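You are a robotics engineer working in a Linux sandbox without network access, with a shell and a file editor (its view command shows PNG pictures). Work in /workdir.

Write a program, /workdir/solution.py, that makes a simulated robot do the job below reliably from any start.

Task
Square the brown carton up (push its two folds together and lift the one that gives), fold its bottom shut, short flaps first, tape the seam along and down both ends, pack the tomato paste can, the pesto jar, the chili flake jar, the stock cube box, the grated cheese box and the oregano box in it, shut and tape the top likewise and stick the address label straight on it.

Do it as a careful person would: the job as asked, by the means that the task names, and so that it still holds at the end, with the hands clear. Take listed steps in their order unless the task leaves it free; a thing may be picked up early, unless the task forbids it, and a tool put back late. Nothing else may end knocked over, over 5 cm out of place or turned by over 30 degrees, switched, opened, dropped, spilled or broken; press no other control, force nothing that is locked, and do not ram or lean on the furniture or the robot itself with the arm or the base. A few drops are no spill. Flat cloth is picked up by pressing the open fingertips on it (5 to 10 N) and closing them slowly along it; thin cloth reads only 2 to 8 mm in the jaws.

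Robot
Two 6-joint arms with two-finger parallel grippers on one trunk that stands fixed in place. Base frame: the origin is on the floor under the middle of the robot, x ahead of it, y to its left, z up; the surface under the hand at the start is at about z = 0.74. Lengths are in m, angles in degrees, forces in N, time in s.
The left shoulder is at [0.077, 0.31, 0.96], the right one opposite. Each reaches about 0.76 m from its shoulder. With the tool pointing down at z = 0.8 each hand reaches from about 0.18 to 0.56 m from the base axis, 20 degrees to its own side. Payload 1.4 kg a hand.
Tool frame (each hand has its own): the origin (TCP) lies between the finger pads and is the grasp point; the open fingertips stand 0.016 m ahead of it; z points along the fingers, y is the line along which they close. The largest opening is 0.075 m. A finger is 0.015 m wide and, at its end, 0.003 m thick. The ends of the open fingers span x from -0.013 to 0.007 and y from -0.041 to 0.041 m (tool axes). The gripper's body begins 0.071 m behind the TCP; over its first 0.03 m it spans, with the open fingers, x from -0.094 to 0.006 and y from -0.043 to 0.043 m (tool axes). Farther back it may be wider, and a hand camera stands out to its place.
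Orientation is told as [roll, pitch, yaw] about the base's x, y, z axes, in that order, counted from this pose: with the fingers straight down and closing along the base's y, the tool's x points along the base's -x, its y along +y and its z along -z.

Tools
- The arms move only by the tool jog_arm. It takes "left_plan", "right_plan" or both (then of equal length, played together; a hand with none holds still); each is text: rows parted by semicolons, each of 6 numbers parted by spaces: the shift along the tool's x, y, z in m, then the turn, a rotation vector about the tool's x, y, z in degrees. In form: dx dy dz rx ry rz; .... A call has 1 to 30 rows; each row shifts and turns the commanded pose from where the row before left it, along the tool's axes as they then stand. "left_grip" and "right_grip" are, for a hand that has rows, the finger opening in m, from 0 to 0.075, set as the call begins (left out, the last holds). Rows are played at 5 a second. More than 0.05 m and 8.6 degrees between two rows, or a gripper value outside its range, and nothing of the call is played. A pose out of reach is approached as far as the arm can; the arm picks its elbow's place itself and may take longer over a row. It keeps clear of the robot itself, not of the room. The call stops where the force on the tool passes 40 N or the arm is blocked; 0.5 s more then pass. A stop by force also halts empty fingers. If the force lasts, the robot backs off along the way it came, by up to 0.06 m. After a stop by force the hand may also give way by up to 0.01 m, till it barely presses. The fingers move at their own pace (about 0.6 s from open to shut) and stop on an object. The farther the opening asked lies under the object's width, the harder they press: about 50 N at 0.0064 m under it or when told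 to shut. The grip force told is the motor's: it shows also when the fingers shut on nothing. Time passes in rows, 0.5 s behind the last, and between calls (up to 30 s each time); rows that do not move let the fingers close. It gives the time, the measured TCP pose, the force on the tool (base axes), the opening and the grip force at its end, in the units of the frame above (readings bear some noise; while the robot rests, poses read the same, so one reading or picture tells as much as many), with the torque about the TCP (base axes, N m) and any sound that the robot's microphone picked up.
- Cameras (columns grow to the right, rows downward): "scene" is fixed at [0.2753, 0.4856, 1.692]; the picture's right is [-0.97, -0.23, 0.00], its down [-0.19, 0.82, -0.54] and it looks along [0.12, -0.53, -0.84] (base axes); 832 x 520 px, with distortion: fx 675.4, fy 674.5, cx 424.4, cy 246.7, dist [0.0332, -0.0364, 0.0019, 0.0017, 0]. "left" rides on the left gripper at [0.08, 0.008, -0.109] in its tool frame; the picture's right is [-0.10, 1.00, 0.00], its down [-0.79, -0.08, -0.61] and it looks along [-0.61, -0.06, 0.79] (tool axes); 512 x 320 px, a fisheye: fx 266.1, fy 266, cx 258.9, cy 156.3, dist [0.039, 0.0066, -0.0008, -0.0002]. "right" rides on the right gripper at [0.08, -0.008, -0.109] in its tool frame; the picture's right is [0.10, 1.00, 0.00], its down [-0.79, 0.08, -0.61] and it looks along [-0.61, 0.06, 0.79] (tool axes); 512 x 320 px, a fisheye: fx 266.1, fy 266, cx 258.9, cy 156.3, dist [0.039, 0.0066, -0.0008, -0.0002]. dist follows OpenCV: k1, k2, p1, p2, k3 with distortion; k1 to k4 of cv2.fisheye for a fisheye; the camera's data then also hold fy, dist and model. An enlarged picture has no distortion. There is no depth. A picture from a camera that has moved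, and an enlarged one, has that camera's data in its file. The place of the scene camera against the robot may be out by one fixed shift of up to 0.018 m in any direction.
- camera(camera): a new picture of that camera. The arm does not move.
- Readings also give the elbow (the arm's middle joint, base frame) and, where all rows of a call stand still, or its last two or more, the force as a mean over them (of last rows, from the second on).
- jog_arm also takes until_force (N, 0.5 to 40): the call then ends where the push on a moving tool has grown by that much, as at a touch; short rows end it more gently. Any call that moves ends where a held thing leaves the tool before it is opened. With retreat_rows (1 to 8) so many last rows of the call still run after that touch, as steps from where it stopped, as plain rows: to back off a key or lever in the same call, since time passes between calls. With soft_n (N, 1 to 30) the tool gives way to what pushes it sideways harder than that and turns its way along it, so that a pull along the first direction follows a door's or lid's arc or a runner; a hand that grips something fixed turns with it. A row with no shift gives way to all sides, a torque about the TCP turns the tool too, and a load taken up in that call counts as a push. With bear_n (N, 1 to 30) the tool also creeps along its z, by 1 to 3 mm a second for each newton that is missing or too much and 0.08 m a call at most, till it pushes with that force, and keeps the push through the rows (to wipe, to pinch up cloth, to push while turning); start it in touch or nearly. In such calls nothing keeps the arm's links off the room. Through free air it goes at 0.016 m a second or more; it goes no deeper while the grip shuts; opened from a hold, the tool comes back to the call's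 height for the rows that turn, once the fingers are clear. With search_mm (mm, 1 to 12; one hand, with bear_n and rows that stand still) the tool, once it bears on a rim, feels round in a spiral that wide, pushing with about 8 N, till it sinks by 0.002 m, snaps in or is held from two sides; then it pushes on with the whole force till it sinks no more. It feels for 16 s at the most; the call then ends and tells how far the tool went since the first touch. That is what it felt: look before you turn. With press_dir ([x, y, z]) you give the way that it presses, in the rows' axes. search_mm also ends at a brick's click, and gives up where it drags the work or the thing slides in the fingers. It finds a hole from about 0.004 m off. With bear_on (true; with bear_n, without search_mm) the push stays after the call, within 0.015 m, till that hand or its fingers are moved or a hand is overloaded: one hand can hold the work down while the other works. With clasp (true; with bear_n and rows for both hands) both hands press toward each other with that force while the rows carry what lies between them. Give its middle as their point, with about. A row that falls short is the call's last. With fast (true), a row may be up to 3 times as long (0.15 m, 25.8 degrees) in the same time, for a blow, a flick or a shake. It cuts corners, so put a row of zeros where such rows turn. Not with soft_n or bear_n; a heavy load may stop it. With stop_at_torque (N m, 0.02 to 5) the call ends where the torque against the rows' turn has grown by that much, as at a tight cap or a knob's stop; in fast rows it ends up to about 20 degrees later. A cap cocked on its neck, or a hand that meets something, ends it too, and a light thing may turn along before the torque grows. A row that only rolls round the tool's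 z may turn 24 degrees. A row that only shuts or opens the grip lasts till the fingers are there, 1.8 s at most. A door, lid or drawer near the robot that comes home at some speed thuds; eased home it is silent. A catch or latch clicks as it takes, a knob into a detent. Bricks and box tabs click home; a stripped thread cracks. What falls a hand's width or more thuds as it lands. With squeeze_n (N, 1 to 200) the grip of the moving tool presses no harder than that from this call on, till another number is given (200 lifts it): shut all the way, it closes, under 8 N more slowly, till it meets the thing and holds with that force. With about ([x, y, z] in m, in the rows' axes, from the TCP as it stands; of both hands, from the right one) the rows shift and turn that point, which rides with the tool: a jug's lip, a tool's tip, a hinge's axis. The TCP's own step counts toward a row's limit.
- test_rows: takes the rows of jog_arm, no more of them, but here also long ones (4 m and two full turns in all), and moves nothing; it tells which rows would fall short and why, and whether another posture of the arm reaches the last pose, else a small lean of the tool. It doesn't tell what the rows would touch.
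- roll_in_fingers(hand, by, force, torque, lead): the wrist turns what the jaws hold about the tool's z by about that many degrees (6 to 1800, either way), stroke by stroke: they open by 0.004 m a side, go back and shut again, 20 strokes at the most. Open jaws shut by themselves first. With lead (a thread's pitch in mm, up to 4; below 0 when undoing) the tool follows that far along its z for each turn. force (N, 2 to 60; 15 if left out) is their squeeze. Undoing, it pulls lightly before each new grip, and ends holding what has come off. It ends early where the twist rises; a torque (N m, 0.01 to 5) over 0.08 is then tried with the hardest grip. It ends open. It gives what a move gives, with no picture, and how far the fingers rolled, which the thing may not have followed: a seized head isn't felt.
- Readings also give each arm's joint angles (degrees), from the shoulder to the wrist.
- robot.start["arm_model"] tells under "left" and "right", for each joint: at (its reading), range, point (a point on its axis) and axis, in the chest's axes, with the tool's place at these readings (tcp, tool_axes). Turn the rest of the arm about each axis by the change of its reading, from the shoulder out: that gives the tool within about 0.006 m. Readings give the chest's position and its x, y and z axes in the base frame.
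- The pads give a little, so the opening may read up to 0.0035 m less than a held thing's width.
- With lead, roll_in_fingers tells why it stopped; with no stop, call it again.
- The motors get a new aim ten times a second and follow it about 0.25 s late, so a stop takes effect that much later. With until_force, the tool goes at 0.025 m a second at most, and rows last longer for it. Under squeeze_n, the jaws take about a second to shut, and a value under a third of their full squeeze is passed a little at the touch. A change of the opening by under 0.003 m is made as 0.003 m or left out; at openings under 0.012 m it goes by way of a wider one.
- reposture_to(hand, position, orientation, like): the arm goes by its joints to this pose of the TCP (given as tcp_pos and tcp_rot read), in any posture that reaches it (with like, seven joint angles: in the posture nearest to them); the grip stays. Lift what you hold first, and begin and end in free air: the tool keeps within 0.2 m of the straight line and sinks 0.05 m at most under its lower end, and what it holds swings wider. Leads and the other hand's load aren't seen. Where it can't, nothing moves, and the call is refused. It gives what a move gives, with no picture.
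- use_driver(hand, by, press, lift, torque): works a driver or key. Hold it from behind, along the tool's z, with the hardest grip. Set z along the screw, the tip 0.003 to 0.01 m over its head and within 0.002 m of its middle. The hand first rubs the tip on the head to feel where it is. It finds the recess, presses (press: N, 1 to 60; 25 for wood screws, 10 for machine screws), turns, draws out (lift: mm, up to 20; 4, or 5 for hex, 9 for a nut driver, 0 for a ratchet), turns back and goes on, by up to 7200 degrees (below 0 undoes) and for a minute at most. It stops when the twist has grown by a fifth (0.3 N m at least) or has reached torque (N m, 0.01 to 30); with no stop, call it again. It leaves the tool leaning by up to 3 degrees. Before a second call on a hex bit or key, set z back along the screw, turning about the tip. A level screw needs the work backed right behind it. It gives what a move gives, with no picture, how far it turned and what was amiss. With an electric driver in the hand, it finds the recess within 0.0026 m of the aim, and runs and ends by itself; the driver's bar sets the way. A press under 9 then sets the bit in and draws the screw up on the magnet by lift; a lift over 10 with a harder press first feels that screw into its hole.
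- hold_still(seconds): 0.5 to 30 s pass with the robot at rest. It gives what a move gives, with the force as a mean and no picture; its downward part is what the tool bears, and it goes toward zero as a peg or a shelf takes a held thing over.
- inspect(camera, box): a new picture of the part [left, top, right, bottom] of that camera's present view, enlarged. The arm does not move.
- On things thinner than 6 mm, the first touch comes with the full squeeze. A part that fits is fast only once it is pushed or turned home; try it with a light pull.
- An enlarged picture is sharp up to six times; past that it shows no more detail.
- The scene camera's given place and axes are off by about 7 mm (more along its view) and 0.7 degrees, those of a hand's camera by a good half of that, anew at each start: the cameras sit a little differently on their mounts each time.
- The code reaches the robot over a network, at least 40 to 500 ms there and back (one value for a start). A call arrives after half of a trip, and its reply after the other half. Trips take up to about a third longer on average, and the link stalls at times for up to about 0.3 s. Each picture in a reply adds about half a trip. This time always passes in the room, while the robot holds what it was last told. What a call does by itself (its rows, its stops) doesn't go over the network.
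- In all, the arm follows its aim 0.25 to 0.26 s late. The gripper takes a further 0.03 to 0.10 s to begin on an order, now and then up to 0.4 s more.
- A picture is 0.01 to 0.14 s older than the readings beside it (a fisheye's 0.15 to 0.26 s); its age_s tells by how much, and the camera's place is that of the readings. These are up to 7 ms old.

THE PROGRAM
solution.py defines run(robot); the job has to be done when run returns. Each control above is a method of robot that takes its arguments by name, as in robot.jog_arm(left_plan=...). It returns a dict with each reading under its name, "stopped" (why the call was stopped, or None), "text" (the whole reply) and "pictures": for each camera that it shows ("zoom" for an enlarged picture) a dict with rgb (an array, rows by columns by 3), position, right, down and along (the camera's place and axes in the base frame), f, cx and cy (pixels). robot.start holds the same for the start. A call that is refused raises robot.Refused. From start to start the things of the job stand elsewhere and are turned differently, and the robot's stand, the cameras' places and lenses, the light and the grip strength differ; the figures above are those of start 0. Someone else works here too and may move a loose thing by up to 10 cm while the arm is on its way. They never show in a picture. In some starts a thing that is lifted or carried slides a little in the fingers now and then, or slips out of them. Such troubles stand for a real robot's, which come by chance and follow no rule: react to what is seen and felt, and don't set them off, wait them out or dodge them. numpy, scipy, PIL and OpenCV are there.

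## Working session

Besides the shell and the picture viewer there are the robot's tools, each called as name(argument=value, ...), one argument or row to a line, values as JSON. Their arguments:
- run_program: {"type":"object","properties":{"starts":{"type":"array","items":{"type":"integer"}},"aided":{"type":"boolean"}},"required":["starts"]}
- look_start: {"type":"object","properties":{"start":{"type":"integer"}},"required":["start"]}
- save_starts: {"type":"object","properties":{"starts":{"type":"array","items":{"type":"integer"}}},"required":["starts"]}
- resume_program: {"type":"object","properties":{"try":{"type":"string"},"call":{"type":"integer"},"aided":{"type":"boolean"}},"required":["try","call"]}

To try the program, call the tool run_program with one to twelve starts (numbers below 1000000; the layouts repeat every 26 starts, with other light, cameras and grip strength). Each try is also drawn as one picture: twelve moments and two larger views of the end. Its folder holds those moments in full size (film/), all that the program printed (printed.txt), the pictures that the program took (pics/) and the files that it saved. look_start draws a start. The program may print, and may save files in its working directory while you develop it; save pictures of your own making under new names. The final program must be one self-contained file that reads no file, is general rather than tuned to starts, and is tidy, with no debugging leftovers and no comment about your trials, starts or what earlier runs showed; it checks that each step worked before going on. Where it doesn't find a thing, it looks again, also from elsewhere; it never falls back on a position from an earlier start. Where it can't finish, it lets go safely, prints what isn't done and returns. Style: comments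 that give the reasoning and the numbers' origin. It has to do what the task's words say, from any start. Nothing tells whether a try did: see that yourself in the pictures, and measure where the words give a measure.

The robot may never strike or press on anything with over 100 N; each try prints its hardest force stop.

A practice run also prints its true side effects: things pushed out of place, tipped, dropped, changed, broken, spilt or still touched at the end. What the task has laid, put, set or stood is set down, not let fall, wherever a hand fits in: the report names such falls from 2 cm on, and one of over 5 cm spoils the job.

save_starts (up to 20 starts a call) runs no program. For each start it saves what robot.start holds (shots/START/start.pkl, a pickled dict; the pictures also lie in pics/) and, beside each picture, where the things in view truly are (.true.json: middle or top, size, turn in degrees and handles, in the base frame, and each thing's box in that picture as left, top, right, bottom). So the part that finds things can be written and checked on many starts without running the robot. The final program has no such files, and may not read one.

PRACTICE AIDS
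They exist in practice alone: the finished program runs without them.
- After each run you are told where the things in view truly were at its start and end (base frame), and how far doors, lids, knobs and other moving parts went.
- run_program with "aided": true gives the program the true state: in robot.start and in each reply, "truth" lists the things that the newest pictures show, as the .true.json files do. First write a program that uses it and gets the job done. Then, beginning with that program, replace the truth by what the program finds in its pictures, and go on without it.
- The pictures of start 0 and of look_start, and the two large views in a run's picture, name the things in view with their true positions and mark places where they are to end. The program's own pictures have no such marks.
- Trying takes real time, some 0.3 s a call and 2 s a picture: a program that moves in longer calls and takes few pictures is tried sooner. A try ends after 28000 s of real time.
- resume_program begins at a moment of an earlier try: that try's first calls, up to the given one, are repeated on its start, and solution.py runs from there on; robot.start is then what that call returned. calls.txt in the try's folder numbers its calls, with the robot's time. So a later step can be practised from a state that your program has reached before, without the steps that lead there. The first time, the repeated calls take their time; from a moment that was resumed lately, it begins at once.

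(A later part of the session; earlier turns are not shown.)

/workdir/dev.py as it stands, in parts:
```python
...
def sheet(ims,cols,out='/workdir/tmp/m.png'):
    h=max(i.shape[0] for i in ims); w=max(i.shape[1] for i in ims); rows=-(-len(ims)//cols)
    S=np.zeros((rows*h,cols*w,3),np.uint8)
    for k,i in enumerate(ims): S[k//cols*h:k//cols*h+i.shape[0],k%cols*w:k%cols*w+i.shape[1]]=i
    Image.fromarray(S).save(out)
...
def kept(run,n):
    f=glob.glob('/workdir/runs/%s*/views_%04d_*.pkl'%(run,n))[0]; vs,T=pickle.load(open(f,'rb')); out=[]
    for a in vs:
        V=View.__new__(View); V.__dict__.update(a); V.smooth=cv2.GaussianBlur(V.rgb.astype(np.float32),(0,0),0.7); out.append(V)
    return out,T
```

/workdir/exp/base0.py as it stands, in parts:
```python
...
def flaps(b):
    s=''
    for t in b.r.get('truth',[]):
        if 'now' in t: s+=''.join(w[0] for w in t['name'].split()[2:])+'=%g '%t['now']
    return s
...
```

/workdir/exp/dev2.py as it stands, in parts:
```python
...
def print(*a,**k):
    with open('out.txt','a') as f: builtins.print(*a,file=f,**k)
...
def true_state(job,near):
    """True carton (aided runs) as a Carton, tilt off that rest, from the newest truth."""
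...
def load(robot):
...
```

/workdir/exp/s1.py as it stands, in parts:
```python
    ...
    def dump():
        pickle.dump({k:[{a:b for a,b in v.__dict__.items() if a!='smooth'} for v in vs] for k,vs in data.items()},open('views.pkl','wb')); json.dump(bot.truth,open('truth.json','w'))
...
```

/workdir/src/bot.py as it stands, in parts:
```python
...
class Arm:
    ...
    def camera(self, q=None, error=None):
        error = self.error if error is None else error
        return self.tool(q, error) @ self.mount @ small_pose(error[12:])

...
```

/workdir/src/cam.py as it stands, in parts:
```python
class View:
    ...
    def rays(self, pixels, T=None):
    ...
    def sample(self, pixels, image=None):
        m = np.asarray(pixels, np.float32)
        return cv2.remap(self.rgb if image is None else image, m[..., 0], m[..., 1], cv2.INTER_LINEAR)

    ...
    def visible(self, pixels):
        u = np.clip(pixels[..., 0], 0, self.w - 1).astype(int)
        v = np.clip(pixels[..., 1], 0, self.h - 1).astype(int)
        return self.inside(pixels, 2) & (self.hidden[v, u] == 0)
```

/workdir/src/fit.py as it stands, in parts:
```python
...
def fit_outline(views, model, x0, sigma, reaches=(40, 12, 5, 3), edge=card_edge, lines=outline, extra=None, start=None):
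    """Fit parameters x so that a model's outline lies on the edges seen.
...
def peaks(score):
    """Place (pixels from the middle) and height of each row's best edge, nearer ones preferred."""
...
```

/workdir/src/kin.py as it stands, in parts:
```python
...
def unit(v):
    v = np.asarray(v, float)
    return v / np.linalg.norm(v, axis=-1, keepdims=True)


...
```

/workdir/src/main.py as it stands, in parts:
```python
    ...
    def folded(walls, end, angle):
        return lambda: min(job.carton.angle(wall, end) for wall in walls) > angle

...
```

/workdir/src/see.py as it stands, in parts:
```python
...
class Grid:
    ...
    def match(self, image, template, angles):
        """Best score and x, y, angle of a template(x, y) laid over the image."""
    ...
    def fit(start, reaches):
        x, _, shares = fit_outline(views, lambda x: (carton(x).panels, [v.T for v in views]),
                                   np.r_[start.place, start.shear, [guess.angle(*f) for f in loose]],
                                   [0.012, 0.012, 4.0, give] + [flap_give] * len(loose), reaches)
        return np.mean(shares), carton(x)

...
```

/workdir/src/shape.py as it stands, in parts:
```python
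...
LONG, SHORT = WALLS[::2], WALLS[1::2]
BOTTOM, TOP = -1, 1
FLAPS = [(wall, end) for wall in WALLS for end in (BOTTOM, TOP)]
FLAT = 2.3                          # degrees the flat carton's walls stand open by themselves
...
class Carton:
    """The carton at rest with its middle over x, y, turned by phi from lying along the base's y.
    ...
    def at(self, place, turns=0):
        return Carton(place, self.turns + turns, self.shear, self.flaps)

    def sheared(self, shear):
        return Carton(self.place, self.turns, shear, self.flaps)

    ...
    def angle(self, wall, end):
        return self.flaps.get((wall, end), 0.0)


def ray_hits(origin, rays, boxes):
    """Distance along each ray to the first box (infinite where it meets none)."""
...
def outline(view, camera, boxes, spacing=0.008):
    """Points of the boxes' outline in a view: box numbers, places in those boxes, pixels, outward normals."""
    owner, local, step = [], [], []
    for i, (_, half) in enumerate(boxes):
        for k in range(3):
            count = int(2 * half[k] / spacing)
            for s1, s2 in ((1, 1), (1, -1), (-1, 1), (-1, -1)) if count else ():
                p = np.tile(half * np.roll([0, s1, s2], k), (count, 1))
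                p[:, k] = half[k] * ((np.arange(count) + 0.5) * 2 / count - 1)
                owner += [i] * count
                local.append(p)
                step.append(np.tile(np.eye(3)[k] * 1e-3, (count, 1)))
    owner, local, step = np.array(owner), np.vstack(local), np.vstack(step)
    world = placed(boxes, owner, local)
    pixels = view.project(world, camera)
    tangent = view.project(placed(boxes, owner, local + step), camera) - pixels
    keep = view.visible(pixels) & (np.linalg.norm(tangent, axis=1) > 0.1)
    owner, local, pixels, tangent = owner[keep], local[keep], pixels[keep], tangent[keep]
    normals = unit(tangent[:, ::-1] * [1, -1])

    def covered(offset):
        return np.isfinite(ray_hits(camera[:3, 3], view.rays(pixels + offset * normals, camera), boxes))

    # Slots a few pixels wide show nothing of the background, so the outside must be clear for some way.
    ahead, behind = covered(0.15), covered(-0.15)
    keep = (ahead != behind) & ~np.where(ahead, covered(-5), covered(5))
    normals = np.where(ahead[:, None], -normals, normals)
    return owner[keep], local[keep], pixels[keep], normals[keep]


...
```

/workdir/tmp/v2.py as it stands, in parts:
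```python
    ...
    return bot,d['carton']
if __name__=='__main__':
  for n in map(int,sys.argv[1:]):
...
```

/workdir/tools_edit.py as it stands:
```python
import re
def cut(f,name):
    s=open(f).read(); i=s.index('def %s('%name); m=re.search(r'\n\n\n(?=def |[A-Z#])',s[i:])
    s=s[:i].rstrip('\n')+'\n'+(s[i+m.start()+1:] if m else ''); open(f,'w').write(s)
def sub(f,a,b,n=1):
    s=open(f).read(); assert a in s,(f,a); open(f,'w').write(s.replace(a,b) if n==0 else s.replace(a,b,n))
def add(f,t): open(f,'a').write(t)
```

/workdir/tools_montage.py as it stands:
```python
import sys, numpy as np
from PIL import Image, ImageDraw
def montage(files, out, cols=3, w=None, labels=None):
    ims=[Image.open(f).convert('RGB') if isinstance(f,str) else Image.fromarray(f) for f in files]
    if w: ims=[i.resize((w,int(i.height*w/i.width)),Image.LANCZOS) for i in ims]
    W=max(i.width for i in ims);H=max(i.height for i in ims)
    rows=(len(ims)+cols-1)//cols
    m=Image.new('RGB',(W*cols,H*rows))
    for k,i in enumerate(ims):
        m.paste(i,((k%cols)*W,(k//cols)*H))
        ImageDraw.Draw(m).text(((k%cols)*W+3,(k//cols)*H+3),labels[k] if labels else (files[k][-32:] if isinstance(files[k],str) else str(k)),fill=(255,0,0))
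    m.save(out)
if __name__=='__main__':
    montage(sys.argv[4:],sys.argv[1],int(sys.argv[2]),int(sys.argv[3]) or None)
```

```bash
cd /workdir && cat exp/dev2.py && ls runs/094_start7 | head -50 && sed -n 1,81p src/cam.py
```

```text
# ---------------- dev helpers ----------------
import pickle, builtins, time, sys, json, traceback
np.set_printoptions(precision=3,suppress=True,linewidth=200)
def print(*a,**k):
    with open('out.txt','a') as f: builtins.print(*a,file=f,**k)
def mm(v,k=1000): return ','.join('%d'%round(x*k) for x in v)
_call=Bot.call
def _logged(self,name,**k):
    r=_call(self,name,**k); self.n=getattr(self,'n',0)+1
    if not hasattr(self,'truth'): self.truth={t['name']:t for t in self.robot.start.get('truth',[])}
    if 'truth' in r: self.now={t['name']:t for t in r['truth']}; self.truth.update(self.now)
    for a in r:
        if 'reach' in a or 'short' in a: print('   !',self.n,a,r[a])
        elif ('sound' in a or 'heard' in a) and 'rip' not in str(r[a]): print('<%d %s>'%(self.n,str(r[a])[:24]),end='')
    if r.get('stopped'): print('   STOP',self.n,r['stopped'][:70]); self.stop={a:b for a,b in r.items() if a!='pictures'}
    return r
Bot.call=_logged
def true_state(job,near):
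    """True carton (aided runs) as a Carton, tilt off that rest, from the newest truth."""
    T=getattr(job.bot,'now',{}); sh=near.shear; flaps=dict(near.flaps); names=[]
    if 'brown carton back wall' in T: sh=180-T['brown carton back wall']['now']
    for n in ('left wall','right wall'):
        if 'brown carton '+n in T: sh=T['brown carton '+n]['now']
    for w in WALLS:
        names.append('brown carton'+('' if w=='front' else ' %s wall'%w))
        for e,n in ((-1,'bottom'),(1,'top')):
            names.append('brown carton %s %s flap'%(w,n))
            if names[-1] in T and 'now' in T[names[-1]]: flaps[w,e]=T[names[-1]]['now']
    if sum(n in T for n in names)<3: return None
    def res(x):
        P=carton_panels(near.T@small_pose(x*[1,1,1,100,100,100]),sh,flaps)
        return np.concatenate([p[0][:3,3]-T[n]['centre'] for n,p in zip(names,P) if n in T]+[x*1e-3])
    F=near.T@small_pose(least_squares(res,np.zeros(6)).x*[1,1,1,100,100,100])
    C=Carton((*F[:2,3],math.degrees(math.atan2(-F[0,0],F[1,0]))),near.turns,sh,flaps)
    return C,np.linalg.norm(rotvec(F[:3,:3]@C.T[:3,:3].T))
def state(C): return 'k%d %s,%.0f sh%.0f '%(C.turns,mm(C.place[:2]),C.place[2],C.shear)+'/'.join(','.join('%.0f'%C.angle(w,e) for w in WALLS) for e in (BOTTOM,TOP))
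def exerted(arm,at=None):
    at=arm.goal.at if at is None else at
    J=jacobian(arm.hand,arm.q,apply(forward(arm.hand,arm.q),at))[:3]; w=vec(.1,.1,.1,1,1,1)
    tau=STIFFNESS*np.radians(arm.aim-arm.q)
    if arm.weight: tau=tau-arm.weight[0]*jacobian(arm.hand,arm.q,apply(forward(arm.hand,arm.q),arm.weight[1]))[2]
    return np.linalg.lstsq(J.T*w[:,None],tau*w,rcond=None)[0]
VERBOSE=set()
def short(a):
    if isinstance(a,float): return '%.3g'%a
    if isinstance(a,dict): return '{'+' '.join(short(v) for v in a.values())+'}'
    if isinstance(a,(list,tuple,np.ndarray)): return '('+','.join(short(v) for v in a)+')'
    return str(a)
def keep_views(job,views,tag):
    pickle.dump(([{a:b for a,b in v.__dict__.items() if a!='smooth'} for v in views],getattr(job.bot,'now',None)),open('views_%04d_%s.pkl'%(job.bot.n,tag),'wb'))
def trace(what,job,*a):
    if what=='glance': print('[glance %s %d d%s]'%(a[0][:5],100*a[1],mm(a[2][:2])),end=''); return
    n=job.n if what=='steer' else job.bot.n
    if what=='steer' and 'steer' in VERBOSE: print(' '.join(mm(job.arms[h].miss(k))+'F'+mm(exerted(job.arms[h]),1) for h,k in zip(*a)),end=' | ')
    if what=='note': print(n,*map(short,a))
    if what=='found':
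        name,score,T=a; t=job.bot.truth.get({'label':'address label','gun board':'packing board'}.get(name,name))
        print('[%s %d%s]'%(name.split()[0],100*score,' e'+mm(T[:2,3]-t['centre'][:2]) if t else ''),end='')
    if what=='carton':
        fits,views=a; C=max(fits,key=first)[1]; keep_views(job,views,'carton'); t=true_state(job,C)
        print(n,'LOOK',mm([f[0] for f in fits],100),state(C),'| true '+state(t[0])+' t%.0f'%t[1] if t else '')
    if what=='spy' and 'spy' in VERBOSE:
        t=true_state(job,job.carton); print(n,'  spy',state(t[0])+' t%.0f'%t[1] if t else '',' '.join(mm(r.miss()) for r in job.arms.values()))
class _P(pickle.Pickler):
    def persistent_id(self,o): return 'C:'+o.__name__ if isinstance(o,type) and globals().get(o.__name__) is o and o.__module__==Job.__module__ else None
class _U(pickle.Unpickler):
    def persistent_load(self,p): return globals()[p[2:]]
def save(job,name):
    r,rep=job.bot.robot,job.bot.reply; job.bot.robot=None; job.bot.reply={k:v for k,v in rep.items() if k!='pictures'}
    with open('ck_%.2f_%.4f.pkl'%(rep['t'],rep['left_tcp_pos'][0]),'wb') as f: _P(f).dump(job)
    job.bot.robot,job.bot.reply=r,rep; print('== %s: call %d t %.0f cpu %.0f'%(name,job.bot.n,rep['t'],time.process_time()))
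def load(robot):
    import glob
    t,x=robot.start['t'],robot.start['left_tcp_pos'][0]
    if t==0: job=Job(robot); job.stage=0
    else:
        def d(f): a=f.split('ck_')[1][:-4].split('_'); return abs(float(a[0])-t)+300*abs(float(a[1])-x)
        f=min(sorted(glob.glob('/workdir/runs/*/ck_*.*_*.pkl'))[::-1],key=d); print('resume',f[14:],'%.2f'%d(f))
        job=_U(open(f,'rb')).load(); job.bot.robot=robot; job.bot.n0=job.bot.n
    JOB[0]=job
    return job
def guarded(f):
    def run(robot):
        try: f(robot)
        except Exception as e: print('FAILED',repr(e)[:200],' < '.join('%s:%d'%(f.name,f.lineno) for f in traceback.extract_tb(e.__traceback__)[::-1][:7]))
    return run
def split_calls(when,rows=2,spy=True):
    """From now on, calls for which when(n) holds are sent a few rows at a time, with the readings printed."""
    play=Bot.play
    def parts(self,aims,grips=None,**o):
        if not when(self): return play(self,aims,grips,**o)
        for i in range(0,max(map(len,aims.values())),rows):
            play(self,{h:q[i:i+rows] for h,q in aims.items()},grips,**o)
            s=' '.join('%s %s F%s R%s'%(h[0],mm(apply(self.arms[h].tool(),self.arms[h].goal.at)),mm(exerted(self.arms[h]),1),mm(self.reply[h+'_wrist_force'],1)) for h in aims)
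            t=spy and true_state(JOB[0],JOB[0].carton)
            print('   ',i,s,state(t[0])[:22]+' t%.0f'%t[1] if t else '')
    Bot.play=parts
JOB=[None]
def go_on(robot,last=99):
    job=load(robot); S=stages(job)
    while job.stage<=min(last,len(S)-1):
        name,done,attempt=S[job.stage]; was=job.bot.__dict__.get('n')
        if not accomplish(job,done,attempt): print('GAVE UP',name); return job
        job.stage+=1
        if job.bot.n!=was: save(job,'%d %s'%(job.stage-1,name))
    job.park(*HANDS); print('END'); return job
_play0=Bot.play
def _play1(self,aims,grips=None,**o):
    was={h:self.arms[h].aim for h in aims}
    try: return _play0(self,aims,grips,**o)
    except Trouble as t:
        if not hasattr(self,'stop'): raise
        import re
        m=re.search(r'row (\d+)',str(t)); i=int(m.group(1)) if m else 1
        for h,q in aims.items():
            q=[was[h]]+q
            print('    ',h[0],len(q)-1,'rows; aims',*[mm(a,1) for a in q[max(i-2,0):i+1]],'read',mm(self.stop[h+'_joint angles'],1),'tcp',mm(self.stop[h+'_tcp_pos']),'F',mm(self.stop[h+'_wrist_force'],1),'from',mm(q[0],1))
        raise
Bot.play=_play1
calls.txt
ck_100.60_0.2987.pkl
ck_173.90_0.4132.pkl
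ck_245.00_0.3891.pkl
ck_429.10_0.3420.pkl
ck_495.30_0.4259.pkl
ck_668.00_0.4292.pkl
ck_694.40_0.4412.pkl
ck_784.50_0.3667.pkl
film
film.png
out.txt
pics
printed.txt
solution.py
views_0064_carton.pkl
views_0083_carton.pkl
views_0113_carton.pkl
views_0133_carton.pkl
views_0154_carton.pkl
views_0175_carton.pkl
views_0186_carton.pkl
views_0206_carton.pkl
views_0303_carton.pkl
views_0316_carton.pkl
views_0346_carton.pkl
views_0349_carton.pkl
views_0352_carton.pkl
views_0372_carton.pkl
views_0391_carton.pkl
views_0394_carton.pkl
views_0397_carton.pkl
views_0425_carton.pkl
views_0428_carton.pkl
views_0431_carton.pkl
views_0455_carton.pkl
views_0488_carton.pkl
views_0491_carton.pkl
views_0494_carton.pkl


class View:
    """One picture with its camera model; T is the camera's pose (right, down, along) in the base frame."""

    def __init__(self, pic):
        self.rgb = np.ascontiguousarray(pic['rgb'])
        self.smooth = cv2.GaussianBlur(self.rgb.astype(np.float32), (0, 0), 0.7)
        self.h, self.w = self.rgb.shape[:2]
        U, _, Vt = np.linalg.svd(np.column_stack([pic['right'], pic['down'], pic['along']]))
        self.T = pose(pic['position'], U @ Vt)
        self.f = vec(pic['f'], pic.get('fy', pic['f']))
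        self.c = vec(pic['cx'], pic['cy'])
        self.hidden = np.zeros((self.h, self.w), np.uint8)
        self.model = pic.get('model')
        self.dist = np.asarray(pic.get('dist', np.zeros(5)), float)

    def _distort(self, xy):
        if self.model != 'radial':
            return xy
        k1, k2, p1, p2, k3 = self.dist
        x, y = xy[..., 0], xy[..., 1]
        r2 = np.minimum(x * x + y * y, 1.2)
        k = 1 + r2 * (k1 + r2 * (k2 + r2 * k3))
        return np.stack([x * k + 2 * p1 * x * y + p2 * (r2 + 2 * x * x),
                         y * k + p1 * (r2 + 2 * y * y) + 2 * p2 * x * y], -1)

    def _bend(self, angle):
        a2 = angle * angle
        k = self.dist
        return 1 + a2 * (k[0] + a2 * (k[1] + a2 * (k[2] + a2 * k[3])))

    def project(self, points, T=None):
        p = apply(inv(self.T if T is None else T), points)
        if self.model == 'fisheye':
            r = np.maximum(np.hypot(p[..., 0], p[..., 1]), 1e-9)
            angle = np.minimum(np.arctan2(r, p[..., 2]), 1.8)
            xy = p[..., :2] * (angle * self._bend(angle) / r)[..., None]
        else:
            xy = self._distort(p[..., :2] / np.maximum(p[..., 2:], 1e-3))
        return xy * self.f + self.c

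    def rays(self, pixels, T=None):
        seen = (np.asarray(pixels, float) - self.c) / self.f
        if self.model == 'fisheye':
            r = np.maximum(np.linalg.norm(seen, axis=-1), 1e-9)
            angle = r
            for _ in range(8):
                angle = r / self._bend(angle)
            d = np.concatenate([seen * (np.sin(angle) / r)[..., None], np.cos(angle)[..., None]], -1)
        else:
            xy = seen
            for _ in range(8):
                xy = xy + seen - self._distort(xy)
            d = unit(np.concatenate([xy, np.ones_like(xy[..., :1])], -1))
        return d @ (self.T if T is None else T)[:3, :3].T

    def on_plane(self, pixels, height):
        d = self.rays(pixels)
        return self.T[:3, 3] + d * ((height - self.T[2, 3]) / d[..., 2])[..., None]

    def inside(self, pixels, border=0):
        u, v = pixels[..., 0], pixels[..., 1]
        return (u >= border) & (v >= border) & (u <= self.w - 1 - border) & (v <= self.h - 1 - border)

    def sample(self, pixels, image=None):
        m = np.asarray(pixels, np.float32)
        return cv2.remap(self.rgb if image is None else image, m[..., 0], m[..., 1], cv2.INTER_LINEAR)

    def hide(self, balls):
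        """Mark the pixels that these balls (the robot) may cover."""
        local = apply(inv(self.T), balls[:, :3])
        distance = np.linalg.norm(local, axis=1)
        seen = (local[:, 2] > 0.3 * distance) & (distance > balls[:, 3] + 0.06)
        for p, r, d in zip(self.project(balls[seen, :3]), balls[seen, 3], distance[seen]):
            cv2.circle(self.hidden, (int(p[0]), int(p[1])), int(self.f[0] * (r + 0.007) / d), 1, -1)

    def visible(self, pixels):
        u = np.clip(pixels[..., 0], 0, self.w - 1).astype(int)
        v = np.clip(pixels[..., 1], 0, self.h - 1).astype(int)
        return self.inside(pixels, 2) & (self.hidden[v, u] == 0)
```

```bash
cd /workdir && grep -a "LOOK" runs/094_start7/out.txt | cut -c1-150 | sed -n '4,6p;11,24p' && cat > tmp/a.py <<'E'
from dev import *
ims=[]
for n in (133,346,349,352):
    vs,T=kept('094_start7',n)
    ims+=[v.rgb for v in vs[-2:]]
sheet([cv2.resize(i,None,fx=.75,fy=.75,interpolation=cv2.INTER_AREA) for i in ims],4)
E
PYTHONPATH=. python3 tmp/a.py
```

```text
133 LOOK 81,84 k1 415,-68,1 sh91 2,2,-1,-1/2,2,0,-2 | true k1 415,-68,0 sh91 0,89,0,88/2,2,0,0 t0
154 LOOK 83,86 k1 395,-83,-8 sh87 2,3,-3,0/4,4,-2,-2 | true k1 395,-84,-8 sh89 0,89,0,89/4,4,-2,0 t0
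175 LOOK 89,81 k1 396,-82,-8 sh87 2,88,-2,88/3,4,0,-2 | true k1 396,-84,-8 sh89 0,89,0,89/3,4,0,0 t0
346 LOOK 46,33 k3 320,-36,-4 sh91 90,90,90,90/-5,1,1,1 | true k3 323,-44,-0 sh88 90,90,90,90/1,0,1,1 t0
349 LOOK 49,28 k3 321,-45,0 sh87 90,90,90,90/-3,-0,5,1 | true k3 323,-44,-0 sh88 90,90,90,90/1,0,1,1 t0
352 LOOK 48,23 k3 323,-46,-0 sh87 90,90,90,90/-1,-0,3,2 | true k3 323,-44,-0 sh88 90,90,90,90/1,0,1,1 t0
<370 thud>372 LOOK 60 k3 323,-44,-0 sh88 90,90,90,90/-1,-3,2,-1 | true k3 323,-44,-0 sh88 90,90,90,90/1,0,1,1 t0
391 LOOK 48 k3 321,-34,2 sh87 90,90,90,90/-2,-2,4,1 | true k3 323,-36,-0 sh88 90,90,90,90/-2,-1,1,1 t0
394 LOOK 50 k3 325,-36,-0 sh85 90,90,90,90/-2,-7,-1,1 | true k3 323,-36,-0 sh88 90,90,90,90/-2,-1,1,1 t0
397 LOOK 51 k3 325,-35,-1 sh86 90,90,90,90/-3,-6,-0,1 | true k3 323,-35,-0 sh88 90,90,90,90/0,-1,1,1 t0
425 LOOK 42 k3 315,-39,-3 sh87 90,90,90,90/-8,-9,2,0 | true k3 323,-35,-0 sh88 90,90,90,90/0,-1,1,1 t0
428 LOOK 50 k3 325,-35,-0 sh85 90,90,90,90/-2,-7,-1,1 | true k3 323,-35,-0 sh88 90,90,90,90/0,-1,1,1 t0
431 LOOK 51 k3 325,-35,-0 sh86 90,90,90,90/-1,-5,-1,1 | true k3 323,-35,-0 sh88 90,90,90,90/0,-1,1,1 t0
455 LOOK 62 k3 324,-35,-0 sh86 90,90,90,90/-1,-7,0,-0 | true k3 323,-35,-0 sh88 90,90,90,90/0,-1,1,1 t0
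488 LOOK 54 k3 321,-34,1 sh87 90,90,90,90/-3,-6,0,1 | true k3 323,-35,-0 sh88 90,90,90,90/0,-1,1,1 t0
491 LOOK 51 k3 325,-36,1 sh87 90,90,90,90/-1,-8,1,3 | true k3 323,-35,-0 sh88 90,90,90,90/0,-1,1,1 t0
494 LOOK 49 k3 324,-36,-0 sh85 90,90,90,90/-0,-7,-0,2 | true k3 323,-35,-0 sh88 90,90,90,90/0,-1,1,1 t0Traceback (most recent call last):
  File "/workdir/tmp/a.py", line 1, in <module>
    from dev import *
  File "/workdir/dev.py", line 3, in <module>
    exec(open('/workdir/src/kin.py').read()); exec(open('/workdir/src/cam.py').read())
    ~~~~^^^^^^^^^^^^^^^^^^^^^^^^^^^^^^^^^^^^
  File "<string>", line 5, in <module>
ModuleNotFoundError: No module named 'cv2'
```

View /workdir/tmp/m.png

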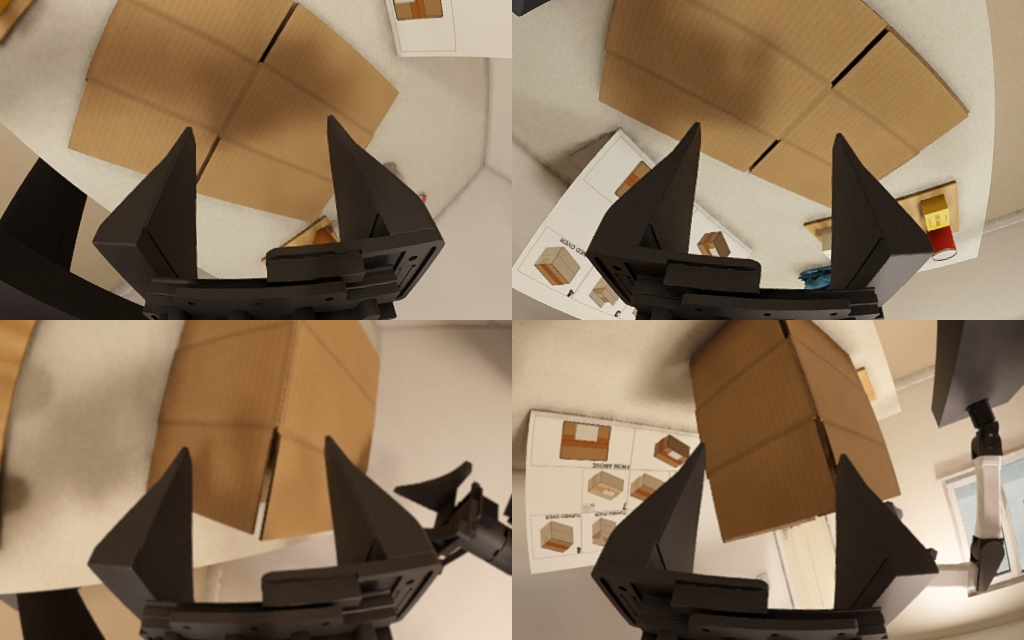

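```bash
cd /workdir && echo $PYTHONPATH; cat par2.sh; PYTHONPATH=$PYTHONPATH:. python3 tmp/a.py
```

```text
#!/bin/bash
export OMP_NUM_THREADS=1; cd /workdir; f=$1; shift
python3 $f 0 "$@" > tmp/a.txt 2>&1 & python3 $f 1 "$@" > tmp/b.txt 2>&1; wait; cat tmp/a.txt tmp/b.txt | sort -n -s -k1,1
```

View /workdir/tmp/m.png

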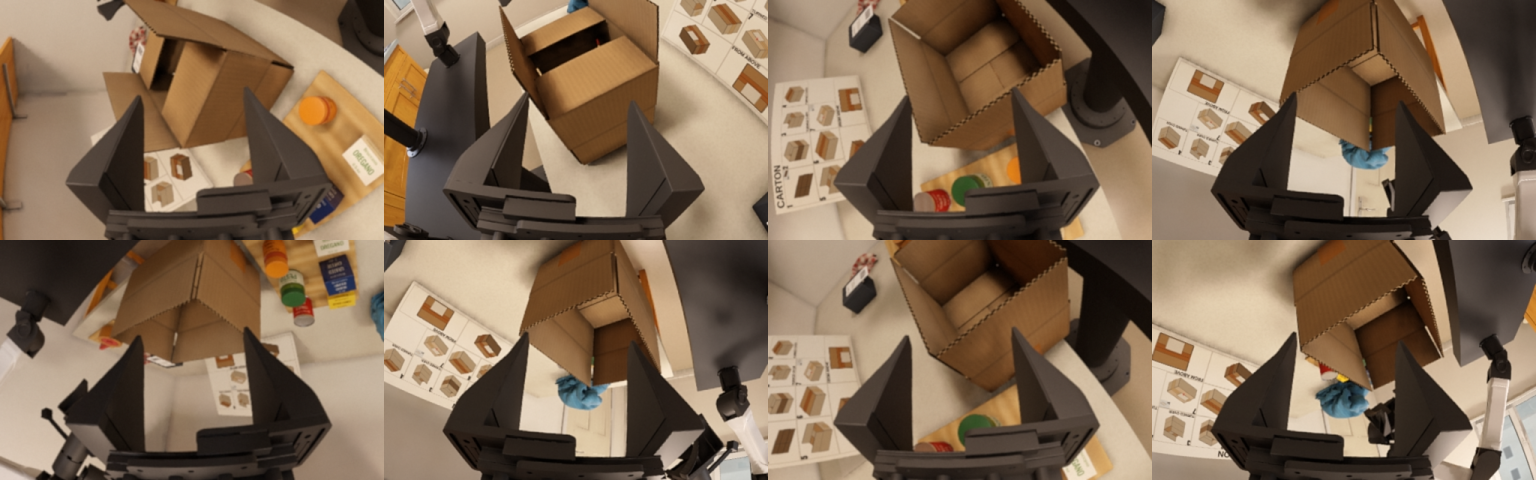

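```bash
cd /workdir && for d in runs/*; do n=$(ls $d | grep -c "views_.*_carton.pkl"); [ $n -gt 0 ] && echo -n "$(basename $d):$n "; done; echo; sed -n 1,60p src/bot.py; grep -n "def picture" -A22 src/bot.py
```

```text
085_start7:6 087_start7:3 088_start7:4 089_start12:5 089_start7:7 090_start7:7 094_start12:14 094_start7:24 


class Trouble(Exception):
    """A step did not work out; the message says what was seen or felt."""


STIFFNESS = vec(400, 400, 400, 12, 12, 12)      # N m per rad, command against reading
FLEX = vec(0, 0.05, 0.03, 0.5, 0.5, 0.3)        # degrees per N m, reading against the true joint
GIVE = np.degrees(1 / STIFFNESS) + FLEX
# What calibration may find: six joint offsets (degrees); shift (m) and turn (degrees) of the whole arm,
# counted at the fingertips in a middle posture, where the readings are best; the same of the camera
# on the hand.  Means and spreads come from pictures of things whose places were known.
ERROR_MEAN = vec(0, 0.15, -0.2, 0.5, 0, 0, 0.002, 0.0014, 0.0044, 0, -0.4, 0, 0.0005, -0.002, 0.0015, -0.3, 0, 0)
ERROR_SPREAD = vec(0.5, 0.6, 0.6, 2.7, 1.5, 2.2, 0.002, 0.002, 0.0012, 0.3, 0.4, 0.1, 0.003, 0.003, 0.004, 0.35, 0.25, 0.25)
NO_FORCE = NO_SHIFT = np.zeros(3)


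def small_pose(x):
    return pose(x[:3], from_rotvec(x[3:6]))


def read_pose(reply, hand):
    return pose(reply[hand + '_tcp_pos'], rpy_to_axes(reply[hand + '_tcp_rot']))


class Key:
    """A true tool pose, with the force the tool is to exert there at the point `at` (tool frame).

    Along `firm`, the normal of a surface that does not yield, that surface sets the place.
    """

    def __init__(self, T, force=NO_FORCE, at=TIP, firm=NO_FORCE):
        self.T, self.force, self.at, self.firm = T, np.asarray(force, float), np.asarray(at, float), firm

    def towards(self, other, s):
        """The way to another key, on which the point `at` goes straight."""
        R = blend(self.T, other.T, s)[:3, :3]
        point = (1 - s) * apply(self.T, other.at) + s * apply(other.T, other.at)
        return Key(pose(point - R @ other.at, R), self.force + s * (other.force - self.force), other.at)


class Arm:
    """Turns motor readings into true poses and wished poses into motor commands."""

    def __init__(self, hand, start):
        self.hand, self.error = hand, ERROR_MEAN.copy()
        self.lens = View(start['pictures'][hand])
        self.lens.hide(carried(hand_balls(OPEN), read_pose(start, hand)))
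        self.mount = inv(read_pose(start, hand)) @ self.lens.T
        self.q = self.aim = inverse(hand, read_pose(start, hand))
        self.gap = self.grip = OPEN
        self.load, self.weight = None, None     # what it holds: balls, and (newtons, place), tool frame
        self.goal = Key(self.tool())

    def shoulder(self, error):
        middle = pose((0.42, 0.28 * SIDE[self.hand], 0.88), DOWN)
        return pose(middle[:3, 3]) @ small_pose(error[6:12]) @ pose(-forward(self.hand, inverse(self.hand, middle) + error[:6])[:3, 3])

    def bent(self):
        """The readings plus what the links yield to their weight and to the load the motors hold."""
113:    def picture(self, camera, reply=None):
114-        view = View((reply or self.call('camera', camera=camera))['pictures'][camera])
115-        view.hand = camera if camera in HANDS else None
116-        if view.hand:
117-            view.q = self.arms[camera].bent()
118-            view.T = self.arms[camera].camera()
119-        view.hide(np.vstack([arm.balls(arm.tool()) for arm in self.arms.values()]))
120-        return view
121-
122-    def play(self, aims, grips=None, **options):
123-        """Send motor angles, one set a row; raises Trouble if the arms are stopped."""
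124-        for hand, grip in (grips or {}).items():
125-            self.arms[hand].grip = grip
126-            options[hand + '_grip'] = grip
127-        for first in range(0, max(map(len, aims.values())), 30):
128-            for hand, rows in aims.items():
129-                poses = [forward(hand, q) for q in [self.arms[hand].aim] + rows[first:first + 30]]
130-                steps = [inv(a) @ b for a, b in zip(poses, poses[1:])]
131-                options[hand + '_plan'] = ';'.join('%.6f %.6f %.6f %.4f %.4f %.4f' % (*D[:3, 3], *rotvec(D[:3, :3]))
132-                                                   for D in steps)
133-            reply = self.call('jog_arm', **options)
134-            stopped = reply['stopped'] or next((name for name in reply if 'out of reach' in name), None)
135-            for hand, rows in aims.items():
```

```bash
cd /workdir && cat > tmp/bench.py <<'E'
from dev import *
import types,time
src=open('exp/dev2.py').read()
exec(src[src.index('def true_state'):src.index('def exerted')]); 
def mm(v,k=1000): return ','.join('%d'%round(x*k) for x in v)
def cases():
    if os.path.exists('tmp/cases.pkl'): return pickle.load(open('tmp/cases.pkl','rb'))
    out=[]
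    for f in sorted(glob.glob('runs/*/views_*_carton.pkl')):
        run=f.split('/')[1]; n=int(f.split('_')[-2]); vs,T=kept(run,n)
        if not T: continue
        job=types.SimpleNamespace(bot=types.SimpleNamespace(now=T))
        r=[true_state(job,Carton((0.4,-0.05,0),k,90)) for k in range(4)]
        if r[0] is None: continue
        C,t=min(r,key=lambda a:a[1])
        if t<4 and len(vs)==2 or t<4 and n in (349,352,394,397): out.append((run,n,list(C.place),C.turns,C.shear,C.flaps))
    pickle.dump(out,open('tmp/cases.pkl','wb')); return out
def case(c):
    vs,_=kept(c[0],c[1]); fl={k:(90. if k[1]==BOTTOM and c[5].get(('front',BOTTOM),0)>80 else v) for k,v in c[5].items()}
    return vs[-2:],Carton(c[2],c[3],c[4],fl)
def rivals(C):
    if C.turns==0: return [C.sheared(FLAT if C.shear>45 else 90), C.at(C.place+(0.1,0,0),1).sheared(90)]
    if C.turns==1:
        if C.angle('left',BOTTOM)<45: return [C.folded(SHORT,BOTTOM,88), C.at(C.place-(0.1,0,0),-1)]
        if C.angle('front',BOTTOM)<30: return [C.folded(SHORT,BOTTOM,0), C.folded(['left'],BOTTOM,0), C.folded(LONG,BOTTOM,54)]
        if C.angle('front',BOTTOM)<80: return [C.folded(LONG,BOTTOM,0), C.folded(LONG,BOTTOM,90.), C.folded(['back'],BOTTOM,0)]
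        return [C.folded(LONG,BOTTOM,54), C.at(C.place,1)]
    if C.turns==2: return [C.at(C.place,-1),C.at(C.place,1)]
    return [C.at(C.place,-1),C.folded(SHORT,TOP,65)]
def run(part,fit,only=None):
    rows=[]
    for i,c in enumerate(cases()):
        if i%2!=part or only and c[3] not in only: continue
        vs,C=case(c); rng=np.random.default_rng(i); d=rng.normal(size=3)*(0.008,0.008,3)
        def nudge(K): return Carton(K.place+d,K.turns,K.shear if K.shear<45 else 90,{k:v if v==90. else 4*round(v/4)+.1 for k,v in K.flaps.items()})
        t=time.process_time(); s,F=fit(vs,nudge(C)); t=time.process_time()-t
        r=[fit(vs,nudge(K))[0] for K in rivals(C)]
        print(i,c[0][1:3]+c[0][9:],c[1],'k%d'%C.turns,'%d'%(100*s),'vs',mm(r,100),'e',mm(F.place[:2]-C.place[:2]),'%.0f sh%.0f'%(F.place[2]-C.place[2],F.shear-C.shear),'fl%.0f'%max(abs(F.angle(*f)-C.angle(*f)) for f in FLAPS),'t%.1f'%t,flush=True)
if __name__=='__main__': run(int(sys.argv[1]),fit_carton)
E
python3 -c "
exec(open('tmp/bench.py').read().split('if __name__')[0]); print(len(cases()))" && ./par2.sh tmp/bench.py > tmp/base.txt; cat > tmp/summ.py <<'E'
import sys,re,numpy as np
for f in sys.argv[1:]:
    R={}
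    for l in open(f):
        m=re.match(r'(\d+) \S+ \d+ k(\d) (\d+) vs (\S+) e (\S+),(\S+) (\S+) sh(\S+) fl(\S+) t(\S+)',l)
        if not m: print(l[:150].rstrip()); continue
        g=m.groups(); R.setdefault(g[1],[]).append((int(g[2]),int(g[2])-max(map(int,g[3].split(','))),np.hypot(float(g[4]),float(g[5])),abs(float(g[6])),abs(float(g[7])),float(g[8]),float(g[9])))
    for k,r in sorted(R.items()):
        r=np.array(r); print(f[4:],'k'+k,len(r),'share min/med %d/%d'%(r[:,0].min(),np.median(r[:,0])),'lead',np.sort(r[:,1])[:4].astype(int),'med %d'%np.median(r[:,1]),' '.join('%s %.1f/%.0f'%(n,r[:,j].mean(),r[:,j].max()) for j,n in ((2,'mm'),(3,'phi'),(4,'sh'),(5,'fl'),(6,'t'))))
E
python3 tmp/summ.py tmp/base.txt
```

```text
60
base.txt k0 15 share min/med 71/85 lead [35 42 43 47] med 51 mm 1.6/3 phi 0.1/1 sh 0.3/1 fl 2.5/4 t 0.6/1
base.txt k1 27 share min/med 59/78 lead [-5 -4 -2 -2] med 12 mm 3.7/32 phi 0.6/2 sh 2.2/26 fl 3.4/10 t 0.6/1
base.txt k2 2 share min/med 53/54 lead [12 26] med 19 mm 1.8/2 phi 0.0/0 sh 0.0/0 fl 11.5/21 t 0.4/0
base.txt k3 16 share min/med 35/53 lead [-13 -11 -10  -7] med 0 mm 4.2/8 phi 1.1/4 sh 1.4/4 fl 5.6/11 t 0.7/1
```

```bash
cd /workdir && cp -r src tmp/src_094 && python3 - <<'E'
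from tools_edit import *
sub('src/shape.py','''    """Points of the boxes' outline in a view: box numbers, places in those boxes, pixels, outward normals."""''','''    """Points where the boxes end in front of something farther off: box numbers, places in them, pixels, outward normals."""''')
sub('src/shape.py','''    def covered(offset):
        return np.isfinite(ray_hits(camera[:3, 3], view.rays(pixels + offset * normals, camera), boxes))

    # Slots a few pixels wide show nothing of the background, so the outside must be clear for some way.
    ahead, behind = covered(0.15), covered(-0.15)
    keep = (ahead != behind) & ~np.where(ahead, covered(-5), covered(5))
    normals = np.where(ahead[:, None], -normals, normals)
    return owner[keep], local[keep], pixels[keep], normals[keep]
''','''    def beyond(offset):
        """How far behind the points the boxes are met, so many pixels along the normals."""
        return ray_hits(camera[:3, 3], view.rays(pixels + offset * normals, camera), boxes) - np.linalg.norm(world - camera[:3, 3], axis=1)

    ahead, behind = beyond(0.15), beyond(-0.15)
    normals = np.where((ahead < behind)[:, None], -normals, normals)
    # Slots a few pixels wide show nothing of what lies behind, so the outside must be clear for some way.
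    keep = (np.abs(np.minimum(ahead, behind)) < 0.004) & (np.minimum(np.maximum(ahead, behind), beyond(5)) > 0.025)
    return owner[keep], local[keep], pixels[keep], normals[keep]
''')
sub('src/shape.py','''    owner, local, pixels, tangent = owner[keep], local[keep], pixels[keep], tangent[keep]
    normals = unit(tangent[:, ::-1] * [1, -1])

    def beyond''','''    owner, local, world, pixels = owner[keep], local[keep], world[keep], pixels[keep]
    normals = unit(tangent[keep, ::-1] * [1, -1])

    def beyond''')
E
cat > tmp/b2.py <<'E'
exec(open('tmp/bench.py').read().split('if __name__')[0])
A,B,C_=map(float,sys.argv[2:5])
old=card_edge
def new_edge(view,pixels,normals,reach):
    s=np.arange(-reach-6,reach+6.01,0.5)
    places=pixels[:,None]+s[None,:,None]*normals[:,None]
    colour=np.log(view.sample(places,view.smooth)+8)
    warm=colour[...,0]-colour[...,2]
    blue=np.exp(colour[...,2])
    rise=(blue[:,14:-10]-blue[:,10:-14])/blue[:,16:-8]
    score=np.clip(rise,0,1)*(warm[:,18:-6]<0.55)
    if reach<C_:
        ch=np.linalg.norm(colour[:,14:-10]-colour[:,10:-14],axis=2)
        score=np.maximum(score,B*np.tanh(A*ch/B))
    return score*(warm[:,:-24]>0.58)*view.visible(places[:,12:-12])
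fit_outline.__defaults__=((40,12,5,3),new_edge,outline,None,None)
run(int(sys.argv[1]),fit_carton)
E
./par2.sh tmp/b2.py 0.5 0.3 7 > tmp/n1.txt; ./par2.sh tmp/b2.py 0.5 0.3 99 > tmp/n2.txt; python3 tmp/summ.py tmp/n1.txt tmp/n2.txt
```

```text
n1.txt k0 15 share min/med 84/89 lead [37 49 51 56] med 62 mm 1.7/3 phi 0.1/1 sh 0.3/1 fl 2.3/4 t 0.5/1
n1.txt k1 27 share min/med 56/81 lead [0 0 1 1] med 18 mm 3.2/31 phi 0.4/2 sh 2.1/26 fl 3.5/10 t 0.5/1
n1.txt k2 2 share min/med 56/61 lead [25 29] med 27 mm 1.6/2 phi 0.0/0 sh 0.0/0 fl 2.0/2 t 0.3/0
n1.txt k3 16 share min/med 46/62 lead [-9 -5  0  3] med 8 mm 3.8/9 phi 0.6/2 sh 1.2/3 fl 6.4/11 t 0.6/1
n2.txt k0 15 share min/med 81/88 lead [37 47 49 49] med 61 mm 1.6/3 phi 0.1/1 sh 0.5/1 fl 2.6/5 t 0.5/1
n2.txt k1 27 share min/med 53/81 lead [-2 -1  1  1] med 16 mm 3.5/32 phi 0.4/2 sh 2.0/26 fl 3.7/11 t 0.5/1
n2.txt k2 2 share min/med 54/60 lead [19 31] med 25 mm 1.6/2 phi 0.0/0 sh 0.0/0 fl 2.0/2 t 0.3/0
n2.txt k3 16 share min/med 44/67 lead [-2  0  3  4] med 8 mm 3.5/9 phi 0.5/2 sh 1.1/5 fl 6.4/17 t 0.6/1
```

```bash
cd /workdir && sort -k7 tmp/n1.txt | awk '{split($7,a,","); m=0; for(i in a) if(a[i]>m) m=a[i]; if($5-m<4 || $5<58) print}' | cut -c1-90 | sort -n | head -24; cat > tmp/a.py <<'E'
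import sys; sys.argv=[0,0,.5,.3,7]
exec(open('tmp/b2.py').read().split('run(int')[0])
cs=cases(); ims=[]
for i in [k for k,c in enumerate(cs) if c[0]=='094_start7' and c[1] in (349,397)]:
    vs,C=case(cs[i])
    for V in vs:
        o,l,px,n=outline(V,V.T,C.panels,0.005); off,st=peaks(new_edge(V,px,n,3))
        im=cv2.resize(V.rgb,None,fx=2,fy=2,interpolation=cv2.INTER_CUBIC)
        for p,a,b in zip(px,off,st): cv2.circle(im,tuple(np.rint((p+0.5)*2-0.5).astype(int)),1,(0,255,0) if b>.12 and abs(a)<1.5 else (255,255,0) if b>.12 else (255,0,0),-1)
        ims.append(im[:400,220:900])
sheet(ims,2)
E
python3 tmp/a.py
```

```text
18 897 164 k1 56 vs 55,25 e -28,14 -0 sh26 fl10 t0.7
25 907 179 k1 73 vs 45,73,53 e 1,-1 -0 sh1 fl3 t0.4
31 9412 167 k1 84 vs 45,81,69 e 4,1 0 sh-1 fl2 t0.4
33 9412 259 k2 56 vs 28,31 e 1,0 0 sh0 fl2 t0.3
38 9412 397 k3 68 vs 46,65 e 0,0 1 sh-0 fl6 t0.7
43 947 133 k1 88 vs 72,87,41 e 2,1 -0 sh-1 fl3 t0.3
44 947 154 k1 90 vs 77,90,43 e 0,1 -0 sh-2 fl3 t0.3
45 947 175 k1 89 vs 74,86,48 e 1,0 -0 sh-1 fl3 t0.3
50 947 346 k3 55 vs 25,47 e -3,4 -1 sh1 fl8 t0.3
54 947 391 k3 48 vs 28,53 e -2,5 -0 sh3 fl5 t0.3
55 947 394 k3 46 vs 30,46 e 3,1 -1 sh2 fl8 t0.3
57 947 425 k3 49 vs 32,58 e -8,4 -2 sh1 fl9 t0.7
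```

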